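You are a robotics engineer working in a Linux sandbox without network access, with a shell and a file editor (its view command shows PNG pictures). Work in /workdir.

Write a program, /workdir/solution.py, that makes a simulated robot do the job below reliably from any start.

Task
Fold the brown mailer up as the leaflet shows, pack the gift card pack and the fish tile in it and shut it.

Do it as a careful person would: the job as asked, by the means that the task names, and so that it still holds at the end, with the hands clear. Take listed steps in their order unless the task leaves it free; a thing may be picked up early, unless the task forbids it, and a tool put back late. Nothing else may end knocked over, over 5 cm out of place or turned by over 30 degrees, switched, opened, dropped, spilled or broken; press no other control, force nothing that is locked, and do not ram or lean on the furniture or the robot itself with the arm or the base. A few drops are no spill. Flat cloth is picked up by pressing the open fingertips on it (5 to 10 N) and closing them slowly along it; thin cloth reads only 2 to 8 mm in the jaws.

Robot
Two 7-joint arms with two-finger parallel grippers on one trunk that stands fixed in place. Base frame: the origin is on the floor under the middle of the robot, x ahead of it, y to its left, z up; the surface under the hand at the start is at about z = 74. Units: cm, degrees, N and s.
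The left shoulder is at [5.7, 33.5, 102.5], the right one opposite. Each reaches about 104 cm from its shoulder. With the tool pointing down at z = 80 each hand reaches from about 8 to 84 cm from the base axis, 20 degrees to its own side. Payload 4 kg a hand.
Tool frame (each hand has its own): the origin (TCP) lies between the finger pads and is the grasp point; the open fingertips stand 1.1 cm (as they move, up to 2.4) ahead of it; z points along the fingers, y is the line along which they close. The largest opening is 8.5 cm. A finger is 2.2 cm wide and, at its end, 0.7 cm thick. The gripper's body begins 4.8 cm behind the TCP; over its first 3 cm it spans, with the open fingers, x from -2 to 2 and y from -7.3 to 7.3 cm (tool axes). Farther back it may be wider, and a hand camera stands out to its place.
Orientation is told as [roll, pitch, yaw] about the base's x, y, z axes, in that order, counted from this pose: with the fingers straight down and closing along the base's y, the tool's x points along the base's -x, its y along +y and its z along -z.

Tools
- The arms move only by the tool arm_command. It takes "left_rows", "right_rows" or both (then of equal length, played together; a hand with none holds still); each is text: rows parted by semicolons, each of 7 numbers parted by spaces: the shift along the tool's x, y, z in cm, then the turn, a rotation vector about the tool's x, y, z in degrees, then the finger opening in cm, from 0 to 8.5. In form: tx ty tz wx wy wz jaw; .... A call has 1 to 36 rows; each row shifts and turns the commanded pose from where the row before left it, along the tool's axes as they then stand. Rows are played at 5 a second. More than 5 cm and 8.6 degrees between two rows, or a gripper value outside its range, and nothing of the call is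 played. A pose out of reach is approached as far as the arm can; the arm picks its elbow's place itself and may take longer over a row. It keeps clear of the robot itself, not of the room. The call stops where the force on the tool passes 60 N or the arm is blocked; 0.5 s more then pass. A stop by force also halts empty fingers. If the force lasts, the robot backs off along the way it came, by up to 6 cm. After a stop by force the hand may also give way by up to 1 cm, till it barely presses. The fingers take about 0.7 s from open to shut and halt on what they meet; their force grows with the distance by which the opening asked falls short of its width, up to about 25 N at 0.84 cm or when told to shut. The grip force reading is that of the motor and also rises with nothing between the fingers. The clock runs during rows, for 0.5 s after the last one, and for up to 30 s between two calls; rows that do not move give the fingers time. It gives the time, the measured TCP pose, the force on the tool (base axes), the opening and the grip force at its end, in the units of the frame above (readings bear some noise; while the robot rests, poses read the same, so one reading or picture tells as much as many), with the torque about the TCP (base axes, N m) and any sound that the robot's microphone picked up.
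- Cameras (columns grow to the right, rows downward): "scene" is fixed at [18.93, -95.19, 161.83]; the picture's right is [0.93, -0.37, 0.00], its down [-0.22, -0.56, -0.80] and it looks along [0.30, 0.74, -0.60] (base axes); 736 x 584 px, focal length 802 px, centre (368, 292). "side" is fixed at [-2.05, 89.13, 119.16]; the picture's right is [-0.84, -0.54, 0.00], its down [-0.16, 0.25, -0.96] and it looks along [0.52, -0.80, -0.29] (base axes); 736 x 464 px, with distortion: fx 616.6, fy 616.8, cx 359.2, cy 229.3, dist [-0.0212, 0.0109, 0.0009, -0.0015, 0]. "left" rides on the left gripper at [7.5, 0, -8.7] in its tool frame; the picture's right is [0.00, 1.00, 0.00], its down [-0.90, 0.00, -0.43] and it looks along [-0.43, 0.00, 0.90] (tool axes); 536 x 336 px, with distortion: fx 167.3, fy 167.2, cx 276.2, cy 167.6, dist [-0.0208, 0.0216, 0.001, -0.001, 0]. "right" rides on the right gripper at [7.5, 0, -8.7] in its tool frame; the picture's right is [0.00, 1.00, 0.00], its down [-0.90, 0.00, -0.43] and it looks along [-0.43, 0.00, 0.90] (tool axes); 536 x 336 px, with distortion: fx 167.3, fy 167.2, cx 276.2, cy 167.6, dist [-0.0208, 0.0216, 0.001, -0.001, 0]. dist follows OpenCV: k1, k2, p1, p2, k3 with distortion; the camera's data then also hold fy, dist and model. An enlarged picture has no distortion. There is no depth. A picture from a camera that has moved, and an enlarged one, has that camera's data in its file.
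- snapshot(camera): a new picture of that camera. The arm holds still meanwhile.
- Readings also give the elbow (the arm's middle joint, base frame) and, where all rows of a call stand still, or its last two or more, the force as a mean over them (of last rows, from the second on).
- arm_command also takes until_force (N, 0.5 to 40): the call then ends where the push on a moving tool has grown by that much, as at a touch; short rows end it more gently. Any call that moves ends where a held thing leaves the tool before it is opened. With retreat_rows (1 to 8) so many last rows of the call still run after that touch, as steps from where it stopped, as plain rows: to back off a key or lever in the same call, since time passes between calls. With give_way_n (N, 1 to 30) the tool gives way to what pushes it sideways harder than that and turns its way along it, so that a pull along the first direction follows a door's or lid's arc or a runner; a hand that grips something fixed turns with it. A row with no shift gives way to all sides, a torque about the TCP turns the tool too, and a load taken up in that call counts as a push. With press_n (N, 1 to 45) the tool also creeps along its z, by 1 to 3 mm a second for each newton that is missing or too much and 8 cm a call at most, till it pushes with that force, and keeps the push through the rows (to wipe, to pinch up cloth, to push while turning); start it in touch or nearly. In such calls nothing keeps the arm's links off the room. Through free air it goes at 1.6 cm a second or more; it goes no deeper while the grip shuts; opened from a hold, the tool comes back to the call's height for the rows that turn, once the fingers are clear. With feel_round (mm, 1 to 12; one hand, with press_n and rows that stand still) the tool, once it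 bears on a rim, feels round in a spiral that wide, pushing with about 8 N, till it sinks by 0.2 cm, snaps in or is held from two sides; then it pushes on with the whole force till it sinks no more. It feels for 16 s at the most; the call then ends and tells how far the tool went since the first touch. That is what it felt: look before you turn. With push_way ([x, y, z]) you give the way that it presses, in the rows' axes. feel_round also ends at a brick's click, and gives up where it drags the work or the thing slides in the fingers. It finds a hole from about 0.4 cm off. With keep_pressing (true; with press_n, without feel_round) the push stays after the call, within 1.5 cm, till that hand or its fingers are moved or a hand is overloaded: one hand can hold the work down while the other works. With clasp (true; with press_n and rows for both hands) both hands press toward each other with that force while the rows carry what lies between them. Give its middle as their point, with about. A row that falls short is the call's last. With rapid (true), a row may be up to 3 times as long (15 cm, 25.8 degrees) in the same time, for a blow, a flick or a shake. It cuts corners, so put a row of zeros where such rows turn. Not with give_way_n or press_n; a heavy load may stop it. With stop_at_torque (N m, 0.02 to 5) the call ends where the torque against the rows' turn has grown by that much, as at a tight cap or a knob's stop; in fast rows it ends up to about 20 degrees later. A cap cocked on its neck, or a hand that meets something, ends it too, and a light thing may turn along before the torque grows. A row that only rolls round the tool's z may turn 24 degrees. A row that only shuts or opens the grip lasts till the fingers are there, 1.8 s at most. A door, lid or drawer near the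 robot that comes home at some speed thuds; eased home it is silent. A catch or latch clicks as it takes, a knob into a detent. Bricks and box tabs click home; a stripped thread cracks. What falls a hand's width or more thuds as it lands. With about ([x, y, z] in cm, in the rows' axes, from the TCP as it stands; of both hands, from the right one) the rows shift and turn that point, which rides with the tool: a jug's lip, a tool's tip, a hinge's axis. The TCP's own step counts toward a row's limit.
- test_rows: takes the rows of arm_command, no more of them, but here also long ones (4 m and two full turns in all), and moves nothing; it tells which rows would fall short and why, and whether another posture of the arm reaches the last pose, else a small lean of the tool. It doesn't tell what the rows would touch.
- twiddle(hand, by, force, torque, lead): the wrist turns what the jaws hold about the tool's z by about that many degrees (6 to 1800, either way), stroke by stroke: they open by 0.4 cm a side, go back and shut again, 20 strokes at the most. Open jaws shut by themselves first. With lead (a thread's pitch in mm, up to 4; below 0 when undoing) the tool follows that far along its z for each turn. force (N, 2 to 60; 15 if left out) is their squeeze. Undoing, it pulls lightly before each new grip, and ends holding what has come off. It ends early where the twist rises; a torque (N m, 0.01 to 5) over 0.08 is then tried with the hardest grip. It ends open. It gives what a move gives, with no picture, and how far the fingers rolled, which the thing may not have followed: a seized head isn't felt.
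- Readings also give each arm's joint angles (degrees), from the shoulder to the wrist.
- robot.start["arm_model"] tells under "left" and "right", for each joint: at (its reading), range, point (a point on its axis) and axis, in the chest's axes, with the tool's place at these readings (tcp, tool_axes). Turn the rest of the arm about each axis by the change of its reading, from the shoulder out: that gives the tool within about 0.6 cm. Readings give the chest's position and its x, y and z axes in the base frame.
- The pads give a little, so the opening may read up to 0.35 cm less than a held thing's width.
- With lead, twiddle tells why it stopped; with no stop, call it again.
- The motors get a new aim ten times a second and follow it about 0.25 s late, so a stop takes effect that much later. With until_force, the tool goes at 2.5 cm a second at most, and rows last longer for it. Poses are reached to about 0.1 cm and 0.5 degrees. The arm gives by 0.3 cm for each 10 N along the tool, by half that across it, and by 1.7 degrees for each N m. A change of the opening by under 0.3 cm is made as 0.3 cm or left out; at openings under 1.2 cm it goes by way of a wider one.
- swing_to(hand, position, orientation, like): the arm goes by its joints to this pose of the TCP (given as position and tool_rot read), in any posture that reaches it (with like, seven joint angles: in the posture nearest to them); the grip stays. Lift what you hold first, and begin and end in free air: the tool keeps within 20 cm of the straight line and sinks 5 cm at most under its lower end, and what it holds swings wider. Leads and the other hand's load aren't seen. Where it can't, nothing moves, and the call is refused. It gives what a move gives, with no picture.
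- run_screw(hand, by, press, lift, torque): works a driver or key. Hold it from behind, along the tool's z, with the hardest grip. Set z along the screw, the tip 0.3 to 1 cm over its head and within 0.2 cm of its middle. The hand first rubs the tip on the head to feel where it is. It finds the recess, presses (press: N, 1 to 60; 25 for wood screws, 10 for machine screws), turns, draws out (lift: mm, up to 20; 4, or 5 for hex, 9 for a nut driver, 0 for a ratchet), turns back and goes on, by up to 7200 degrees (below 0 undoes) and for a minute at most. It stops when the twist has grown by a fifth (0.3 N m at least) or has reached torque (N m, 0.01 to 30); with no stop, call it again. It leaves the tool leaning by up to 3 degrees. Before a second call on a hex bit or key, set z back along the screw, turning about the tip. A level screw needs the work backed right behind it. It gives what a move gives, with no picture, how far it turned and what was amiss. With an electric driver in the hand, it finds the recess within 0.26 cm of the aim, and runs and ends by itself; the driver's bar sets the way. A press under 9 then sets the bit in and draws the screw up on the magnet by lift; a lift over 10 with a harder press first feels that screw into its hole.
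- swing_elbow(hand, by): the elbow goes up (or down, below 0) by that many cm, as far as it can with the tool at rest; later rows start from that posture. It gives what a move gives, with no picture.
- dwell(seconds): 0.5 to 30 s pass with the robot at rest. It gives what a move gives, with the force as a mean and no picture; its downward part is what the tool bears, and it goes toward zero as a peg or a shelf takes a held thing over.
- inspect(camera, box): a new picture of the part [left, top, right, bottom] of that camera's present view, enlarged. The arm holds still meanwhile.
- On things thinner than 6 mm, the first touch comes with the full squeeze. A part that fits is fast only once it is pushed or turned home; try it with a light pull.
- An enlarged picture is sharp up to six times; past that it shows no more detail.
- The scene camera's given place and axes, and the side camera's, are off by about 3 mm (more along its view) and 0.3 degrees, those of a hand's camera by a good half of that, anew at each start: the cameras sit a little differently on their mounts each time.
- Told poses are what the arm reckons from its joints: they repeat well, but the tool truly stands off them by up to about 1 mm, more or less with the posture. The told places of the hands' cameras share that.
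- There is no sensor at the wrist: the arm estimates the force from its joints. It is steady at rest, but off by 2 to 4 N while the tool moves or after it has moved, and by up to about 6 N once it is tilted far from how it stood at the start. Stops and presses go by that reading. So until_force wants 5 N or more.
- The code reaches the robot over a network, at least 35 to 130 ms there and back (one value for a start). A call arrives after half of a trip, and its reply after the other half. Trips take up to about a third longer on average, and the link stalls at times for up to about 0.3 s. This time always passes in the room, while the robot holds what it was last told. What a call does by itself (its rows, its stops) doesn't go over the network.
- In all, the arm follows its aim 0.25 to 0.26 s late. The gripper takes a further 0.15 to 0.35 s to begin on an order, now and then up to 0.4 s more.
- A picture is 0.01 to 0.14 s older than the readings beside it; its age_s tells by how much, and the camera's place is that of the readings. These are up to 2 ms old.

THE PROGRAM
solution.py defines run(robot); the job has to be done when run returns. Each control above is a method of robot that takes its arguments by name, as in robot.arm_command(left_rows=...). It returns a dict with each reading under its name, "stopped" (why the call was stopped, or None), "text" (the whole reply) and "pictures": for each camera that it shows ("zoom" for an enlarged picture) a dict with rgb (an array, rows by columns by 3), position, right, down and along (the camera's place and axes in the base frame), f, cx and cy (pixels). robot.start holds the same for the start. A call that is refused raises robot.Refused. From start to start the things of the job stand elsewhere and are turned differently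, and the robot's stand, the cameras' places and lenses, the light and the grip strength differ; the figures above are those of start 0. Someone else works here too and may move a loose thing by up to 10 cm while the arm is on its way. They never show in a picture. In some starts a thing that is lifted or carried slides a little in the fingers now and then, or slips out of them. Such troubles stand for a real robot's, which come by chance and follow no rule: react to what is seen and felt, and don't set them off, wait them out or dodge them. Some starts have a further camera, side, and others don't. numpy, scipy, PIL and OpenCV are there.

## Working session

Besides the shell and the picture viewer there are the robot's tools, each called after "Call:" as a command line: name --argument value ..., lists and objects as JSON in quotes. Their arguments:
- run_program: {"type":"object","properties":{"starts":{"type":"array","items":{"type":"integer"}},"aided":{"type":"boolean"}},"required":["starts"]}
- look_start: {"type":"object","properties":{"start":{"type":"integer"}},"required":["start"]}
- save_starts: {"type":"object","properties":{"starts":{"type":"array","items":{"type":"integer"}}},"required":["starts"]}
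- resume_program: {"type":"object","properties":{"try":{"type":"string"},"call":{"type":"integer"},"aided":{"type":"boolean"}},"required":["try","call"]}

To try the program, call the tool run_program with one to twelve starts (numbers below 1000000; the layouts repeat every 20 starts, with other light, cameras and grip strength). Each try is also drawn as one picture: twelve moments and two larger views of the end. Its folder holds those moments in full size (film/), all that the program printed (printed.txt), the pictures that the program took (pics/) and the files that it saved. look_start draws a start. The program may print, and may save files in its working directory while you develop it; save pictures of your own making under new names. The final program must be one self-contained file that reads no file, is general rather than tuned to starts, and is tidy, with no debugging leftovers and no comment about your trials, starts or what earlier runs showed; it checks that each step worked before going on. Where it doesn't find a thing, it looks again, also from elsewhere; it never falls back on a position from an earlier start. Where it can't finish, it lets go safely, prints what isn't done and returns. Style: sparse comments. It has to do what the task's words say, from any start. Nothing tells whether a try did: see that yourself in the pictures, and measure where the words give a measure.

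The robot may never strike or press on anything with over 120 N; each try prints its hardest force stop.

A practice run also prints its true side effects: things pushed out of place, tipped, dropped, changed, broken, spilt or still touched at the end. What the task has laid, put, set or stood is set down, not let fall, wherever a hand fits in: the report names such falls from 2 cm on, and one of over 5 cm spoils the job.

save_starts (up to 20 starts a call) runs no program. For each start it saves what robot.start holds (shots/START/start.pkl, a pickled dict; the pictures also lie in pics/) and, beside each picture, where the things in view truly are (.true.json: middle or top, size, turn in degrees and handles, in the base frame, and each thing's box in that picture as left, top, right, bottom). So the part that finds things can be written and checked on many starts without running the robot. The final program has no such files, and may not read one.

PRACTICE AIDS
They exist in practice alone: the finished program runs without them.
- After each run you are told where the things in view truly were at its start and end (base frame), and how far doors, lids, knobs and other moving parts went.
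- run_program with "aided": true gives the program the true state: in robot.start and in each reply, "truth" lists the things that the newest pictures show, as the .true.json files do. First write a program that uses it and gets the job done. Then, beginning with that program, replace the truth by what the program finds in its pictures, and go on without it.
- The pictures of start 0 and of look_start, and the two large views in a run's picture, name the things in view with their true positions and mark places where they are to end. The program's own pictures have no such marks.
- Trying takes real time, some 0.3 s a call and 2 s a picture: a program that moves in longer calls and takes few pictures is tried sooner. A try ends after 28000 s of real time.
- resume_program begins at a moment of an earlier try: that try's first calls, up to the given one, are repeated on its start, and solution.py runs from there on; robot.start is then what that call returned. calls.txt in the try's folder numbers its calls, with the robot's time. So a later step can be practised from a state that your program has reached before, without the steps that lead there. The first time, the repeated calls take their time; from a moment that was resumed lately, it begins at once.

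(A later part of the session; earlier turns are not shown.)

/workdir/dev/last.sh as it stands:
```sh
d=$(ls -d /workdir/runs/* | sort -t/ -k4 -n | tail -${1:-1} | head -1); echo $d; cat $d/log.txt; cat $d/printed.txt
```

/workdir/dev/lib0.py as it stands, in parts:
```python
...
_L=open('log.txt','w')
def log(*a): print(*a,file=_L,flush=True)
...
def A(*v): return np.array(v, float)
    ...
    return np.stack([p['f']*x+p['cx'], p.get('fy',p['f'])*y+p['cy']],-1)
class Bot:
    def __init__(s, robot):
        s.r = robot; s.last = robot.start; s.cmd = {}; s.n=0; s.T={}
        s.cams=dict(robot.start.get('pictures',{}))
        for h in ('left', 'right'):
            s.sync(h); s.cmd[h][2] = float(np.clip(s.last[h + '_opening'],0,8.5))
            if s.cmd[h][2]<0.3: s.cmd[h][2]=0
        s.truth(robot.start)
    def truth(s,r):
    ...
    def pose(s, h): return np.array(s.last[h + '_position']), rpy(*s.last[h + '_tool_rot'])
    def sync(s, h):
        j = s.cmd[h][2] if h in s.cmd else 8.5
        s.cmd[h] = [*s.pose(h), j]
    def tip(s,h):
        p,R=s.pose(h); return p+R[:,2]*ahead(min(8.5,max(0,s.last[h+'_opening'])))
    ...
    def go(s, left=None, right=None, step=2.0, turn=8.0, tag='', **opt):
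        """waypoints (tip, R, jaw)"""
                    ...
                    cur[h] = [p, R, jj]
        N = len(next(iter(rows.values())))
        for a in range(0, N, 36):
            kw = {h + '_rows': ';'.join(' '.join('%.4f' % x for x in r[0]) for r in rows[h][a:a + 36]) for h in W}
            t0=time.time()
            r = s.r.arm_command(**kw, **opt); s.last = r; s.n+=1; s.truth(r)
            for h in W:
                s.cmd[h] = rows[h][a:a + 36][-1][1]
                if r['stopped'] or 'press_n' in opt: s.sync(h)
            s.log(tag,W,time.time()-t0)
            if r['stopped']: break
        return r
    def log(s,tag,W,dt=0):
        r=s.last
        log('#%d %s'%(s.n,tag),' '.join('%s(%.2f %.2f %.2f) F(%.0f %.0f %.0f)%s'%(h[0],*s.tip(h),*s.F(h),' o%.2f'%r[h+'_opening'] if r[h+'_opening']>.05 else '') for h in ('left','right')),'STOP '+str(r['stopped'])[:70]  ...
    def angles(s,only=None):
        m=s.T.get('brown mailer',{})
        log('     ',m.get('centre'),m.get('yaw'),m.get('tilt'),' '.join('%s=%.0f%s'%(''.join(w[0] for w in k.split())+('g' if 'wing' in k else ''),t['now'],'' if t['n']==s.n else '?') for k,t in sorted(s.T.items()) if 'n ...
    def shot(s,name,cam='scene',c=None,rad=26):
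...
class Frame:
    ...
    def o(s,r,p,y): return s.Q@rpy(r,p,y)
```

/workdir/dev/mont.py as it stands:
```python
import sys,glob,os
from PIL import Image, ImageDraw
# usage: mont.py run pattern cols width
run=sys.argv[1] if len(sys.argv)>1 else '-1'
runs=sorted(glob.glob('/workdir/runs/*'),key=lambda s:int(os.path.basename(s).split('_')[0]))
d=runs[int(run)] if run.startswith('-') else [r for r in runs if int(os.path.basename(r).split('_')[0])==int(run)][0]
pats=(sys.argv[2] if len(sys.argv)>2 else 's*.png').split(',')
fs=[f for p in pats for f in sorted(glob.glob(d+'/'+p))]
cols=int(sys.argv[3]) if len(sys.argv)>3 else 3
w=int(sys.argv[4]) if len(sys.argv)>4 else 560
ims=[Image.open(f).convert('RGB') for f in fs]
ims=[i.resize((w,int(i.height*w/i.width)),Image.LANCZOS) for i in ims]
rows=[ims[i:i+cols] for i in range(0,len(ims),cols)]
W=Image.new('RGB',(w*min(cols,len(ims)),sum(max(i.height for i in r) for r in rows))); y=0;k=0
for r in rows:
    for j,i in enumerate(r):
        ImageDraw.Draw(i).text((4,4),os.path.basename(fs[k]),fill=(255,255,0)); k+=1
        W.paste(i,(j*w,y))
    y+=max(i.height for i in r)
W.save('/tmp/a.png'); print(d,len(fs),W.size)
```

Call:
run_program --starts '[19]' --aided true

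```text
start 19: the program ran to its end; ended at 94 s after 52 calls; force stops 0; side effects: mailer is still touched; picture: runs/009_start19/film.png
truly, at the start (base frame, cm): brown mailer middle [42.6, 3.7, 74.1], turned -90.0 degrees; gift card pack middle [72.9, -19.5, 74.8], turned 13.0 degrees; brown mailer inside top [43.0, 3.7, 74.3], turned -90.0 degrees; fish tile middle [68.4, 24.0, 74.8], turned 93.0 degrees; brown mailer right back ear middle [51.7, -8.6, 74.1], turned to 0.0 degrees (shut 90.0, open 0.0); brown mailer right inner wall middle [42.5, -16.0, 74.1], turned to 0.0 degrees (shut 90.0, open 0.0); brown mailer right wall top middle [42.6, -12.6, 74.1], turned to 0.0 degrees (shut 90.0, open 0.0); brown mailer left inner wall middle [42.7, 23.3, 74.1], turned to 0.0 degrees (shut 90.0, open 0.0); brown mailer left back ear middle [51.8, 15.8, 74.1], turned to 0.0 degrees (shut 90.0, open 0.0); brown mailer left wall top middle [42.7, 19.9, 74.1], turned to 0.0 degrees (shut 90.0, open 0.0); brown mailer right outer wall middle [42.6, -9.2, 74.1], turned to 0.0 degrees (shut 90.0, open 0.0); brown mailer left outer wall middle [42.7, 16.6, 74.1], turned to 0.0 degrees (shut 90.0, open 0.0); brown mailer right lid wing middle [61.0, -7.4, 74.1], turned to 0.0 degrees (shut 90.0, open 0.0); brown mailer left lid wing middle [61.1, 14.5, 74.1], turned to 0.0 degrees (shut 90.0, open 0.0); brown mailer left front ear middle [33.6, 15.9, 74.1], turned to -0.0 degrees (shut 90.0, open 0.0); brown mailer back wall middle [51.9, 3.6, 74.1], turned to -0.0 degrees (shut 90.0, open 0.0)
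truly, at the end (base frame, cm): brown mailer middle [45.3, 2.1, 74.1], turned -88.0 degrees; gift card pack middle [72.9, -19.5, 74.8], turned 13.0 degrees; brown mailer inside top [45.7, 2.1, 74.3], turned -88.0 degrees; fish tile middle [68.4, 24.0, 74.8], turned 93.0 degrees; brown mailer left outer wall middle [44.9, 15.0, 74.1], turned to 0.0 degrees (shut 90.0, open 0.0); brown mailer left back ear middle [53.9, 14.6, 74.2], turned to 0.3 degrees (shut 90.0, open 0.0); brown mailer left wall top middle [44.7, 18.4, 74.2], turned to -0.0 degrees (shut 90.0, open 0.0); brown mailer back wall middle [54.5, 2.4, 74.1], turned to 0.0 degrees (shut 90.0, open 0.0); brown mailer front wall middle [36.1, 1.8, 74.2], turned to 0.1 degrees (shut 90.0, open 0.0); brown mailer left front ear middle [35.8, 14.0, 74.2], turned to 0.0 degrees (shut 90.0, open 0.0); brown mailer left inner wall middle [44.6, 21.7, 74.2], turned to -0.0 degrees (shut 90.0, open 0.0); brown mailer right front ear middle [36.6, -10.4, 74.2], turned to 0.0 degrees (shut 90.0, open 0.0); brown mailer right outer wall middle [45.7, -10.8, 74.2], turned to 0.0 degrees (shut 90.0, open 0.0); brown mailer left lid wing middle [63.3, 13.6, 74.2], turned to 0.0 degrees (shut 90.0, open 0.0); brown mailer right wall top middle [45.8, -14.2, 74.2], turned to 0.0 degrees (shut 90.0, open 0.0); brown mailer lid middle [63.5, 2.7, 74.2], turned to -0.0 degrees (shut 90.0, open 0.0)
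truly, parts that move: brown mailer right back ear turns from 90 (shut) to 0 (open) degrees: 0 at the start, 0 to 0 on the way, 0 at the end; brown mailer right inner wall turns from 90 (shut) to 0 (open) degrees: 0 at the start, 0 to 0 on the way, 0 at the end; brown mailer right wall top turns from 90 (shut) to 0 (open) degrees: 0 at the start, 0 to 0 on the way, 0 at the end; brown mailer left inner wall turns from 90 (shut) to 0 (open) degrees: 0 at the start, 0 to 0 on the way, -0 at the end; brown mailer left back ear turns from 90 (shut) to 0 (open) degrees: 0 at the start, 0 to 0.3 on the way, 0.3 at the end; brown mailer left wall top turns from 90 (shut) to 0 (open) degrees: 0 at the start, 0 to 0 on the way, -0 at the end; brown mailer right outer wall turns from 90 (shut) to 0 (open) degrees: 0 at the start, 0 to 0.1 on the way, 0 at the end; brown mailer left outer wall turns from 90 (shut) to 0 (open) degrees: 0 at the start, 0 to 0 on the way, 0 at the end
```

```bash
cd /workdir; sh dev/last.sh | awk '/TRIAL/{t=1} t||/drag|^ /' | sed -e '/TRIAL/,$s/l([^)]*) F([^)]*)//'
```

```text
#3 drag l(49.42 3.47 74.22) F(-4 0 11) r(42.40 -24.34 80.01) F(-0 1 2)   ERRl 0.69
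      [44.3, 3.4, 74.1] -90.0 0 
#6 drag l(46.08 3.32 74.22) F(6 1 14) r(42.41 -24.33 80.00) F(0 1 2)   ERRl 1.24
      [43.0, 3.3, 74.1] -90.0 0 
#9 drag l(49.60 3.11 74.22) F(-5 1 11) r(42.39 -24.34 80.01) F(0 1 2)   ERRl 0.71
      [44.4, 3.1, 74.1] -89.0 0 
#12 drag l(46.05 3.10 74.23) F(6 -1 6) r(42.41 -24.33 80.00) F(0 1 1)   ERRl 0.84
      [43.2, 3.1, 74.2] -89.0 0 
#15 drag l(49.84 3.00 74.04) F(-2 1 8) o8.71 r(42.40 -24.33 80.01) F(0 1 2)   ERRl 0.52
      [45.5, 2.9, 74.1] -89.0 0 
#18 drag l(46.55 2.96 74.25) F(2 0 5) o8.50 r(42.41 -24.33 80.00) F(1 1 2)  
      [43.8, 2.9, 74.1] -89.0 0 
#21 drag l(49.56 2.75 74.25) F(-5 1 13) o2.83 r(42.39 -24.33 80.02) F(0 1 1)   ERRl 0.78
      [45.1, 2.7, 74.1] -88.0 0 
TRIAL side x
#24   r(45.27 -22.12 79.08) F(0 0 3)  ['right hand out of reach, approached as far as the arm can: row 13 (row 13: joint 6, 7 at its end (1 is at the shoulder); short by 0.4 cm and 7.0 degrees)'] ERRl 0.71 ERRr 4.15
#25   r(45.17 -22.11 77.97) F(0 0 3)   ERRl 0.71 ERRr 4.20
#26   r(45.43 -20.69 77.91) F(0 -2 2)   ERRl 0.71 ERRr 4.08
      [45.1, 2.8, 74.1] -88.0 0 
#27   r(45.43 -20.55 79.10) F(1 0 1)   ERRl 0.71 ERRr 4.15
      [45.1, 2.8, 74.1] -88.0 0 
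#28   r(45.45 -20.19 80.30) F(0 1 2)   ERRl 0.71 ERRr 4.15
      [45.1, 2.8, 74.1] -88.0 0 
#30   r(45.16 -22.57 83.08) F(0 0 1)   ERRl 0.71 ERRr 4.16
      [45.1, 2.8, 74.1] -88.0 0 
TRIAL wing pad
#31   r(66.25 -10.59 79.99) F(-0 -1 2) o8.50   ERRl 0.71 ERRr 5.35
#32   r(66.34 -10.74 78.82) F(-1 1 3) o8.50   ERRl 0.70 ERRr 5.44
#33   r(66.42 -9.31 78.87) F(-0 -0 2) o8.50   ERRl 0.70 ERRr 5.47
      [45.1, 2.7, 74.1] -88.0 0 
#34   r(66.42 -9.20 79.98) F(0 0 1) o8.50   ERRl 0.70 ERRr 5.49
      [45.1, 2.7, 74.1] -88.0 0 
#35   r(66.48 -8.93 81.19) F(-0 0 1) o8.50   ERRl 0.70 ERRr 5.56
      [45.2, 2.7, 74.1] -88.0 0 
#37   r(66.16 -11.30 83.91) F(0 1 2) o8.50   ERRl 0.70 ERRr 5.39
      [45.2, 2.7, 74.1] -88.0 0 
TRIAL ear pad
#38   r(38.36 -8.82 80.00) F(1 1 3) o8.50   ERRl 0.70 ERRr 4.35
#39   r(38.34 -8.85 78.83) F(0 1 3) o8.50   ERRl 0.70 ERRr 4.32
#40   r(38.54 -7.45 78.91) F(-0 -0 2) o8.50   ERRl 0.70 ERRr 4.44
      [45.2, 2.7, 74.1] -88.0 0 
#41   r(38.61 -7.38 80.11) F(-1 -0 1) o8.50   ERRl 0.70 ERRr 4.53
      [45.2, 2.7, 74.1] -88.0 0 
#42   r(38.61 -7.07 81.32) F(-1 0 -0) o8.50   ERRl 0.70 ERRr 4.54
      [45.2, 2.7, 74.1] -88.0 0 
#44   r(38.32 -9.46 84.07) F(1 0 1) o8.50   ERRl 0.70 ERRr 4.38
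      [45.2, 2.7, 74.1] -88.0 0 
#45   r(38.31 -9.45 84.04) F(1 0 1) o8.50   ERRl 0.72 ERRr 4.35
TRIAL front pad
#46   r(38.68 -2.50 80.03) F(0 1 4) o8.50   ERRl 0.72 ERRr 4.79
#47   r(38.61 -2.52 78.96) F(-1 1 3) o8.50   ERRl 0.72 ERRr 4.83
#48   r(40.16 -2.71 78.96) F(-1 1 2) o8.50   ERRl 0.72 ERRr 4.75
      [45.2, 2.1, 74.1] -88.0 0 
#49   r(40.31 -2.72 80.08) F(0 0 1) o8.50   ERRl 0.72 ERRr 4.75
      [45.2, 2.1, 74.1] -88.0 0 
#50   r(40.60 -2.75 81.31) F(0 1 1) o8.50   ERRl 0.72 ERRr 4.74
      [45.3, 2.1, 74.1] -88.0 0 
#52   r(38.03 -2.50 84.16) F(-0 1 0) o8.50   ERRl 0.72 ERRr 4.84
      [45.3, 2.1, 74.1] -88.0 0 
```

```bash
cd /workdir; python3 - <<'EOF'
s=open('dev/lib0.py').read()
s=s.replace("if r['stopped'] or 'press_n' in opt: s.sync(h)","if r['stopped'] or 'press_n' in opt or (h+' hand out of reach') in r['text']: s.sync(h)")
s=s.replace("*['ERR%s %.2f'%(h[0],e) for h in ('left','right') for e in [np.linalg.norm(s.pose(h)[0]-s.cmd[h][0])] if e>.25]","*['ERR%s %.2f'%(h[0],e) for h in ('left','right') for e in [np.linalg.norm(s.pose(h)[0]-s.cmd[h][0])] if e>1]")
s=s.replace("for h in ('left','right')),'STOP","for h in W),'STOP")
s=s.replace("log('     ',m.get('centre'),m.get('yaw'),m.get('tilt'),","_L.seek(_L.tell()-1); log(' |',*m.get('centre')[:2],m.get('yaw'),'tilt%s'%m['tilt'] if m['tilt'] else '',")
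open('dev/lib0.py','w').write(s)
EOF
cat > dev/e3.py <<'EOF'
def cs(a): a=np.radians(a); return np.cos(a),np.sin(a)
def run(robot):
    b=Bot(robot)
    f=Frame(b); D=f.o(0,0,0); L=f.o(-20,0,0)
    b.go(left=(f(0,0,2),L,0),right=(f(0,31.6,6),D,0),step=3)
    b.go(left=(f(0,0,-.4),L,0),right=(f(0,31.6,1),D,0),step=1)
    b.go(right=(f(0,31.6,-.12),D,0),step=.4)
    b.go(right=(f(0,30.7-.3,-.1),D,0),step=.2); b.angles()
    for a0,a1 in ((0,4),(4,12),(12,24),(24,36)):
        W=[]
        for a in np.arange(a0+1,a1+.1,1):
            c,s=cs(a); r=23.45-.3-.02*a
            W.append((f(0,6.15+r*c+1.1,r*s),D,0))
        b.go(right=W,tag='lift%d'%a1); b.angles()
    b.shot('lid',cam='side',c=f(0,15,6),rad=22)
    b.go(right=(b.tip('right')+A(2,0,3),D,0),step=.5); b.angles()
    b.shot('lid',cam='side',c=f(0,15,6),rad=22)
    log('FRONT')
    f=Frame(b); L=f.o(-20,25,0); u=2.5
    b.go(left=[(f(0,0,2),None,0),(f(u,4,2),L,0),(f(u,4,-.1),L,0)],right=[(f(25,20,20),D,0),(f(25,-14,10),D,0),(f(u,-14.2,4),D,0)],step=3)
    b.go(right=(f(u,-14.2,-.1),D,0),step=.5)
    b.go(right=(f(u,-13.3+.35,-.1),D,0),step=.2); b.angles()
    for a0,a1 in ((0,9),(9,21),(21,42)):
        W=[]
        for a in np.arange(a0+3,a1+.1,3):
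            c,s=cs(a); r=6.05-.35
            W.append((f(u,-6.15-r*c-1.1,r*s),D,0))
        b.go(right=W,tag='lift%d'%a1); b.angles()
    b.shot('fw',cam='side',c=f(0,-8,3),rad=15)
    R=f.o(0,-35,0)
    b.go(right=[(f(u,-15,5),D,0),(f(u,-14.5,1),R,0)],step=1); b.angles()
    def at(th,r=4.7,off=1.2):
        c,s=cs(th); return f(u,-6.15-r*c-off*s,max(.8,.15+r*s-off*c))
    b.go(right=[(at(t),R,0) for t in range(10,141,10)],step=1); b.angles()
    b.go(left=(f(-5,6,8),L,0))
    b.go(right=[(at(t),R,0) for t in range(150,181,10)],step=1); b.angles()
    b.go(right=(at(180,off=.8),R,0),step=1); b.angles()
    b.shot('fw',cam='side',c=f(0,-8,3),rad=15)
    b.go(right=[(at(t),R,0) for t in range(170,60,-10)],step=1); b.angles()
    b.go(left=[(f(0,4,2),L,0),(f(0,4,-.1),L,0)])
    b.go(right=[(f(u,-10,8),D,0),(f(u,-4,8),D,0)])
    for low in (60,30,0):
        b.go(right=[(at(t,off=-1.3),D,0) for t in range(100,low-1,-10)],step=1,tag='rev%d'%low); b.angles()
        b.go(right=[(at(t,off=-1.3),D,0) for t in range(low,101,10)],step=1); b.angles()
EOF
cat dev/lib0.py dev/e3.py > solution.py
```

```text
(no output)
```

Call:
run_program --starts '[19]' --aided true

```text
start 19: the program ran to its end; ended at 75 s after 34 calls; force stops 0; side effects: none; picture: runs/010_start19/film.png
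truly, at the start (base frame, cm): brown mailer middle [42.6, 3.7, 74.1], turned -90.0 degrees; gift card pack middle [72.9, -19.5, 74.8], turned 13.0 degrees; brown mailer inside top [43.0, 3.7, 74.3], turned -90.0 degrees; fish tile middle [68.4, 24.0, 74.8], turned 93.0 degrees; brown mailer right back ear middle [51.7, -8.6, 74.1], turned to 0.0 degrees (shut 90.0, open 0.0); brown mailer right inner wall middle [42.5, -16.0, 74.1], turned to 0.0 degrees (shut 90.0, open 0.0); brown mailer right wall top middle [42.6, -12.6, 74.1], turned to 0.0 degrees (shut 90.0, open 0.0); brown mailer left inner wall middle [42.7, 23.3, 74.1], turned to 0.0 degrees (shut 90.0, open 0.0); brown mailer left back ear middle [51.8, 15.8, 74.1], turned to 0.0 degrees (shut 90.0, open 0.0); brown mailer left wall top middle [42.7, 19.9, 74.1], turned to 0.0 degrees (shut 90.0, open 0.0); brown mailer right outer wall middle [42.6, -9.2, 74.1], turned to 0.0 degrees (shut 90.0, open 0.0); brown mailer left outer wall middle [42.7, 16.6, 74.1], turned to 0.0 degrees (shut 90.0, open 0.0); brown mailer right lid wing middle [61.0, -7.4, 74.1], turned to 0.0 degrees (shut 90.0, open 0.0); brown mailer left lid wing middle [61.1, 14.5, 74.1], turned to 0.0 degrees (shut 90.0, open 0.0); brown mailer left front ear middle [33.6, 15.9, 74.1], turned to -0.0 degrees (shut 90.0, open 0.0); brown mailer back wall middle [51.9, 3.6, 74.1], turned to -0.0 degrees (shut 90.0, open 0.0)
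truly, at the end (base frame, cm): brown mailer middle [42.6, 3.7, 74.1], turned -90.0 degrees; gift card pack middle [72.9, -19.5, 74.8], turned 13.0 degrees; brown mailer inside top [43.0, 3.7, 74.3], turned -90.0 degrees; fish tile middle [68.4, 24.0, 74.8], turned 93.0 degrees; brown mailer back wall middle [51.9, 3.6, 74.1], turned to -0.0 degrees (shut 90.0, open 0.0); brown mailer left back ear middle [51.8, 15.8, 74.1], turned to 0.0 degrees (shut 90.0, open 0.0); brown mailer front wall middle [33.5, 3.7, 74.1], turned to 0.0 degrees (shut 90.0, open 0.0); brown mailer left outer wall middle [42.7, 16.6, 74.1], turned to 0.0 degrees (shut 90.0, open 0.0); brown mailer right front ear middle [33.5, -8.5, 74.1], turned to -0.0 degrees (shut 90.0, open 0.0); brown mailer lid middle [60.9, 3.6, 74.1], turned to -0.0 degrees (shut 90.0, open 0.0); brown mailer right outer wall middle [42.6, -9.2, 74.1], turned to 0.0 degrees (shut 90.0, open 0.0); brown mailer left wall top middle [42.7, 19.9, 74.1], turned to 0.0 degrees (shut 90.0, open 0.0); brown mailer right back ear middle [51.7, -8.6, 74.1], turned to 0.0 degrees (shut 90.0, open 0.0); brown mailer left lid wing middle [61.1, 14.5, 74.1], turned to 0.0 degrees (shut 90.0, open 0.0); brown mailer right wall top middle [42.6, -12.6, 74.1], turned to 0.0 degrees (shut 90.0, open 0.0); brown mailer left front ear middle [33.6, 15.9, 74.1], turned to -0.0 degrees (shut 90.0, open 0.0)
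truly, parts that move: brown mailer right back ear turns from 90 (shut) to 0 (open) degrees: 0 at the start, 0 to 0 on the way, 0 at the end; brown mailer right inner wall turns from 90 (shut) to 0 (open) degrees: 0 at the start, 0 to 0 on the way, 0 at the end; brown mailer right wall top turns from 90 (shut) to 0 (open) degrees: 0 at the start, 0 to 0 on the way, 0 at the end; brown mailer left inner wall turns from 90 (shut) to 0 (open) degrees: 0 at the start, 0 to 0 on the way, 0 at the end; brown mailer left back ear turns from 90 (shut) to 0 (open) degrees: 0 at the start, 0 to 0 on the way, 0 at the end; brown mailer left wall top turns from 90 (shut) to 0 (open) degrees: 0 at the start, 0 to 0 on the way, 0 at the end; brown mailer right outer wall turns from 90 (shut) to 0 (open) degrees: 0 at the start, 0 to 0 on the way, 0 at the end; brown mailer left outer wall turns from 90 (shut) to 0 (open) degrees: 0 at the start, 0 to 0 on the way, 0 at the end
```

```bash
cd /workdir; sh dev/last.sh; python3 dev/mont.py -1 's*.png' 4 400
```

```text
/workdir/runs/010_start19
#1  l(43.15 5.26 77.91) F(1 0 0) o0.66 r(70.31 0.18 82.88) F(-0 0 1) o0.66  ['right hand out of reach, approached as far as the arm can: row 11 (row 11: joint 4 at its end (1 is at the shoulder); short by 3.0 cm and 0.0 degrees)'] ERRl 2.55
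#2  l(43.17 5.24 77.48) F(0 0 0) r(70.56 0.46 82.10) F(0 0 2)  ['right hand out of reach, approached as far as the arm can: row 2 (row 2: joint 4 at its end (1 is at the shoulder); short by 1.0 cm and 0.0 degrees)'] ERRl 4.24
#3  r(70.84 0.77 81.09) F(-1 1 2)  ['right hand out of reach, approached as far as the arm can: row 4 (row 4: joint 4 at its end (1 is at the shoulder); short by 0.5 cm and 0.0 degrees)'] ERRl 4.24
#4  r(71.02 1.27 79.56) F(-1 -1 3)  ['right hand out of reach, approached as far as the arm can: row 9 (row 9: joint 4 at its end (1 is at the shoulder); short by 0.3 cm and 0.0 degrees)'] ERRl 4.24
#5  r(71.19 1.54 78.61) F(-1 1 2)   ERRl 4.24 ERRr 5.48 | 42.6 3.7 -90.0  
#6 lift4 r(70.97 1.51 80.35) F(-1 1 1)   ERRl 4.24 ERRr 5.55 | 42.6 3.7 -90.0  
#7 lift12 r(70.34 1.52 83.46) F(-1 1 1)   ERRl 4.24 ERRr 5.52 | 42.6 3.7 -90.0  
#8 lift24 r(68.72 1.58 87.94) F(-1 0 -0)   ERRl 4.24 ERRr 5.49 | 42.6 3.7 -90.0  
#9 lift36 r(66.08 1.51 91.86) F(1 1 0)   ERRl 4.24 ERRr 5.51 | 42.6 3.7 -90.0  
#11  r(65.85 -0.76 99.38) F(0 1 1)   ERRl 4.24 ERRr 5.56 | 42.6 3.7 -90.0  
FRONT
#13  l(47.22 2.77 77.62) F(2 -0 0) r(26.67 -0.80 81.85) F(0 -0 2)   ERRl 4.12 ERRr 4.75
#14  r(26.78 -0.80 77.67) F(1 1 2)   ERRl 4.14 ERRr 4.65
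#15  r(28.13 -0.81 77.72) F(-0 1 2)   ERRl 4.14 ERRr 4.65 | 42.6 3.7 -90.0  
#16 lift9 r(28.06 -0.81 78.75) F(1 0 1)   ERRl 4.14 ERRr 4.74 | 42.6 3.7 -90.0  
#17 lift21 r(28.45 -0.80 79.95) F(-0 0 1)   ERRl 4.14 ERRr 4.74 | 42.6 3.7 -90.0  
#18 lift42 r(29.52 -0.82 81.74) F(-0 1 2)   ERRl 4.14 ERRr 4.77 | 42.6 3.7 -90.0  
#20  r(26.44 -0.83 78.87) F(-0 1 2)   ERRl 4.13 ERRr 4.72 | 42.6 3.7 -90.0  
#21  r(37.62 -0.89 82.23) F(-1 2 2)   ERRl 4.14 ERRr 4.95 | 42.6 3.7 -90.0  
#22  l(49.21 10.03 86.05) F(2 0 0)   ERRl 4.35 ERRr 4.98
#23  r(39.51 -0.87 79.45) F(0 3 3)   ERRl 4.30 ERRr 4.90 | 42.6 3.7 -90.0  
#24  r(39.50 -0.84 79.10) F(-1 2 4)   ERRl 4.30 ERRr 4.93 | 42.6 3.7 -90.0  
#26  r(31.96 -0.89 82.12) F(-1 2 3)   ERRl 4.30 ERRr 4.85 | 42.6 3.7 -90.0  
#27  l(47.15 5.34 77.76) F(0 -1 -0)   ERRl 4.26 ERRr 4.86
#28  r(36.87 -0.90 86.07) F(-0 -1 2)   ERRl 4.29 ERRr 4.95
#29 rev60 r(33.57 -0.91 82.95) F(1 1 3)   ERRl 4.29 ERRr 4.95 | 42.6 3.7 -90.0  
#30  r(36.91 -0.91 82.61) F(-1 -0 2)   ERRl 4.29 ERRr 4.91 | 42.6 3.7 -90.0  
#31 rev30 r(31.31 -0.85 81.62) F(0 1 2)   ERRl 4.29 ERRr 4.88 | 42.6 3.7 -90.0  
#32  r(36.82 -0.95 82.64) F(-2 0 2)   ERRl 4.29 ERRr 4.99 | 42.6 3.7 -90.0  
#33 rev0 r(30.05 -0.81 79.39) F(0 1 3)   ERRl 4.29 ERRr 4.81 | 42.6 3.7 -90.0  
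#34  r(36.86 -0.90 82.61) F(-0 1 1)   ERRl 4.29 ERRr 4.93 | 42.6 3.7 -90.0  
/workdir/runs/010_start19 4 (1600, 250)
```

View /tmp/a.png

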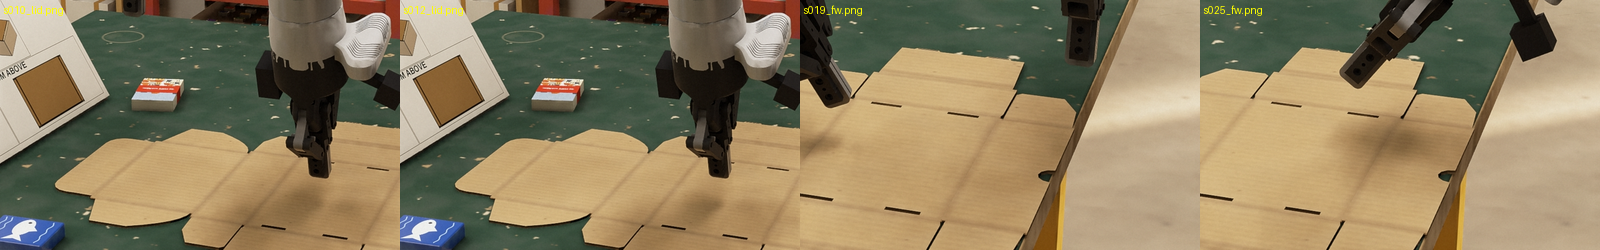

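```bash
cd /workdir; python3 - <<'EOF'
s=open('dev/lib0.py').read()
s=s.replace("            if r['stopped']: break\n","            if 'out of reach' in r['text']: raise Stop('short')\n            if r['stopped'] and 'until_force' not in opt: raise Stop('stopped')\n            if r['stopped']: break\n")
s=s.replace("class Bot:","class Stop(Exception): pass\ndef cs(a): a=np.radians(a); return np.cos(a),np.sin(a)\ndef run(robot):\n    b=Bot(robot)\n    try: main(b)\n    except Stop as e:\n        log('ABORT',e,b.last['left_joint angles'],b.last['right_joint angles']); b.shot('abort',cam='side'); b.shot('abort')\nclass Bot:")
open('dev/lib0.py','w').write(s)
s=open('dev/e3.py').read()
s=s.replace("def run(robot):\n    b=Bot(robot)\n","def main(b):\n").replace("f=Frame(b); D=f.o(0,0,0); L=f.o(-20,0,0)","f=Frame(b); D=f.o(25,0,0); L=f.o(-20,0,0)").replace("31.6,-.12","31.6,0").replace("30.7-.3,-.1","30.7-.3,0").replace("1.1,r*s),D,0))\n        b.go(right=W,tag='lift%d'%a1); b.angles()\n    b.shot('lid'","1.1,r*s+.1),D,0))\n        b.go(right=W,tag='lift%d'%a1); b.angles()\n    b.shot('lid'").replace("f=Frame(b); L=f.o(-20,25,0)","f=Frame(b); D=f.o(0,0,0); L=f.o(-20,25,0)")
open('dev/e3.py','w').write(s)
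EOF
cat dev/lib0.py dev/e3.py > solution.py
```

```text
(no output)
```

Call:
run_program --starts '[19]' --aided true

```text
start 19: the program ran to its end; ended at 67 s after 33 calls; force stops 0; side effects: mailer is still touched; picture: runs/011_start19/film.png
truly, at the start (base frame, cm): brown mailer middle [42.6, 3.7, 74.1], turned -90.0 degrees; gift card pack middle [72.9, -19.5, 74.8], turned 13.0 degrees; brown mailer inside top [43.0, 3.7, 74.3], turned -90.0 degrees; fish tile middle [68.4, 24.0, 74.8], turned 93.0 degrees; brown mailer right back ear middle [51.7, -8.6, 74.1], turned to 0.0 degrees (shut 90.0, open 0.0); brown mailer right inner wall middle [42.5, -16.0, 74.1], turned to 0.0 degrees (shut 90.0, open 0.0); brown mailer right wall top middle [42.6, -12.6, 74.1], turned to 0.0 degrees (shut 90.0, open 0.0); brown mailer left inner wall middle [42.7, 23.3, 74.1], turned to 0.0 degrees (shut 90.0, open 0.0); brown mailer left back ear middle [51.8, 15.8, 74.1], turned to 0.0 degrees (shut 90.0, open 0.0); brown mailer left wall top middle [42.7, 19.9, 74.1], turned to 0.0 degrees (shut 90.0, open 0.0); brown mailer right outer wall middle [42.6, -9.2, 74.1], turned to 0.0 degrees (shut 90.0, open 0.0); brown mailer left outer wall middle [42.7, 16.6, 74.1], turned to 0.0 degrees (shut 90.0, open 0.0); brown mailer right lid wing middle [61.0, -7.4, 74.1], turned to 0.0 degrees (shut 90.0, open 0.0); brown mailer left lid wing middle [61.1, 14.5, 74.1], turned to 0.0 degrees (shut 90.0, open 0.0); brown mailer left front ear middle [33.6, 15.9, 74.1], turned to -0.0 degrees (shut 90.0, open 0.0); brown mailer back wall middle [51.9, 3.6, 74.1], turned to -0.0 degrees (shut 90.0, open 0.0)
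truly, at the end (base frame, cm): brown mailer middle [42.9, 3.7, 74.1], turned -91.0 degrees; gift card pack middle [72.9, -19.5, 74.8], turned 13.0 degrees; brown mailer inside top [43.3, 3.7, 74.3], turned -91.0 degrees; fish tile middle [68.4, 24.0, 74.8], turned 93.0 degrees; brown mailer back wall middle [52.1, 3.6, 74.1], turned to 0.0 degrees (shut 90.0, open 0.0); brown mailer front wall middle [33.7, 3.8, 74.2], turned to 0.0 degrees (shut 90.0, open 0.0); brown mailer left back ear middle [52.1, 15.9, 74.2], turned to 0.0 degrees (shut 90.0, open 0.0); brown mailer right front ear middle [33.7, -8.4, 74.2], turned to 0.0 degrees (shut 90.0, open 0.0); brown mailer right outer wall middle [42.8, -9.2, 74.2], turned to 0.1 degrees (shut 90.0, open 0.0); brown mailer left outer wall middle [43.0, 16.6, 74.2], turned to 0.0 degrees (shut 90.0, open 0.0); brown mailer lid middle [61.1, 3.6, 75.1], turned to 9.2 degrees (shut 90.0, open 0.0); brown mailer right back ear middle [51.9, -8.6, 74.2], turned to 0.1 degrees (shut 90.0, open 0.0); brown mailer right wall top middle [42.7, -12.6, 74.2], turned to -0.0 degrees (shut 90.0, open 0.0); brown mailer left wall top middle [43.0, 20.0, 74.2], turned to -0.0 degrees (shut 90.0, open 0.0); brown mailer left lid wing middle [61.3, 14.5, 75.1], turned to -0.0 degrees (shut 90.0, open 0.0); brown mailer left front ear middle [33.9, 16.0, 74.2], turned to 0.0 degrees (shut 90.0, open 0.0)
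truly, parts that move: brown mailer right back ear turns from 90 (shut) to 0 (open) degrees: 0 at the start, 0 to 0.1 on the way, 0.1 at the end; brown mailer right inner wall turns from 90 (shut) to 0 (open) degrees: 0 at the start, 0 to 0 on the way, 0 at the end; brown mailer right wall top turns from 90 (shut) to 0 (open) degrees: 0 at the start, 0 to 0 on the way, -0 at the end; brown mailer left inner wall turns from 90 (shut) to 0 (open) degrees: 0 at the start, 0 to 0 on the way, -0 at the end; brown mailer left back ear turns from 90 (shut) to 0 (open) degrees: 0 at the start, 0 to 0 on the way, 0 at the end; brown mailer left wall top turns from 90 (shut) to 0 (open) degrees: 0 at the start, 0 to 0 on the way, -0 at the end; brown mailer right outer wall turns from 90 (shut) to 0 (open) degrees: 0 at the start, 0 to 0.5 on the way, 0.1 at the end; brown mailer left outer wall turns from 90 (shut) to 0 (open) degrees: 0 at the start, 0 to 0.4 on the way, 0 at the end
```

```bash
cd /workdir; sh dev/last.sh; python3 dev/mont.py -1 's*.png' 4 400
```

```text
/workdir/runs/011_start19
#1  l(42.55 3.69 75.96) F(1 -0 -0) r(74.09 3.59 79.98) F(-0 -0 1)  
#2  l(42.63 3.72 74.30) F(-1 4 16) r(74.14 3.52 75.03) F(1 -0 2)  
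#3  r(74.24 3.54 74.14) F(-1 1 4)  
#4  r(73.41 3.48 74.15) F(7 2 3)   | 42.6 3.6 -90.0  
#5 lift4 r(73.28 3.37 75.66) F(6 -0 1)   | 42.6 3.6 -90.0  bw=2 l=2
#6 lift12 r(72.77 3.31 78.95) F(8 1 2)   | 42.6 3.6 -91.0  bw=6 l=8 tf=2
#7 lift24 r(71.06 3.30 83.52) F(7 0 2)   | 42.6 3.6 -91.0  bw=10 l=17 tf=6
#8 lift36 r(68.28 3.34 87.31) F(5 -1 2)   | 42.6 3.6 -91.0  bw=9 l=33 tf=6
#10  r(70.29 3.32 90.38) F(0 0 1)   | 42.6 3.6 -91.0  l=8 tf=0
FRONT
#12  l(46.64 1.04 74.70) F(-2 3 16) r(28.43 1.28 78.01) F(-1 1 2)  
#13  r(28.46 1.25 73.86) F(-0 0 3)  
#14  r(29.33 1.22 73.92) F(-7 1 3)   | 42.8 3.5 -90.0  l=8 tf=0?
#15 lift9 r(29.40 1.16 74.73) F(-5 0 0)   | 42.8 3.5 -90.0 tilt1 bw=1 fw=4 l=8 tf=0?
#16 lift21 r(29.57 1.15 75.92) F(-8 0 0)   | 42.9 3.5 -90.0 tilt4 bw=4 fw=5 l=8 row=0 tf=0?
#17 lift42 r(31.22 1.23 77.84) F(0 1 1)   ERRl 1.00 | 43.1 3.5 -90.0  l=9 tf=0?
#19  r(28.14 1.27 75.11) F(-1 2 4)   | 43.1 3.5 -90.0  l=9 tf=0?
#20  r(39.31 1.15 78.13) F(-1 1 3)   | 43.1 3.5 -90.0  l=9 tf=0?
#21  l(48.63 8.58 82.08) F(2 -1 -0)  
#22  r(41.23 1.10 75.38) F(-1 1 3)   | 42.9 3.8 -91.0  l=9 tf=0?
#23  r(41.22 1.11 74.99) F(-1 0 4)   | 42.9 3.8 -91.0  l=9 tf=0?
#25  r(33.81 1.20 78.23) F(-0 2 2)   | 42.9 3.8 -91.0  l=9 tf=0?
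#26  l(46.57 3.60 74.71) F(-2 4 15)  
#27  r(38.66 1.11 82.03) F(-1 0 2)  
#28 rev60 r(35.29 1.22 78.90) F(1 1 2)   | 42.9 3.7 -91.0  l=9 tf=0?
#29  r(38.65 1.12 78.64) F(-1 0 2)   | 42.9 3.7 -91.0  l=9 tf=0?
#30 rev30 r(33.08 1.20 77.66) F(1 0 3)   | 42.9 3.7 -91.0  l=9 tf=0?
#31  r(38.63 1.12 78.61) F(-1 1 1)   | 42.9 3.7 -91.0  l=9 tf=0?
#32 rev0 r(31.76 1.23 75.51) F(0 1 4)   | 42.9 3.7 -91.0  l=9 tf=0?
#33  r(38.66 1.10 78.62) F(-1 1 2)   | 42.9 3.7 -91.0  l=9 tf=0?
/workdir/runs/011_start19 4 (1600, 250)
```

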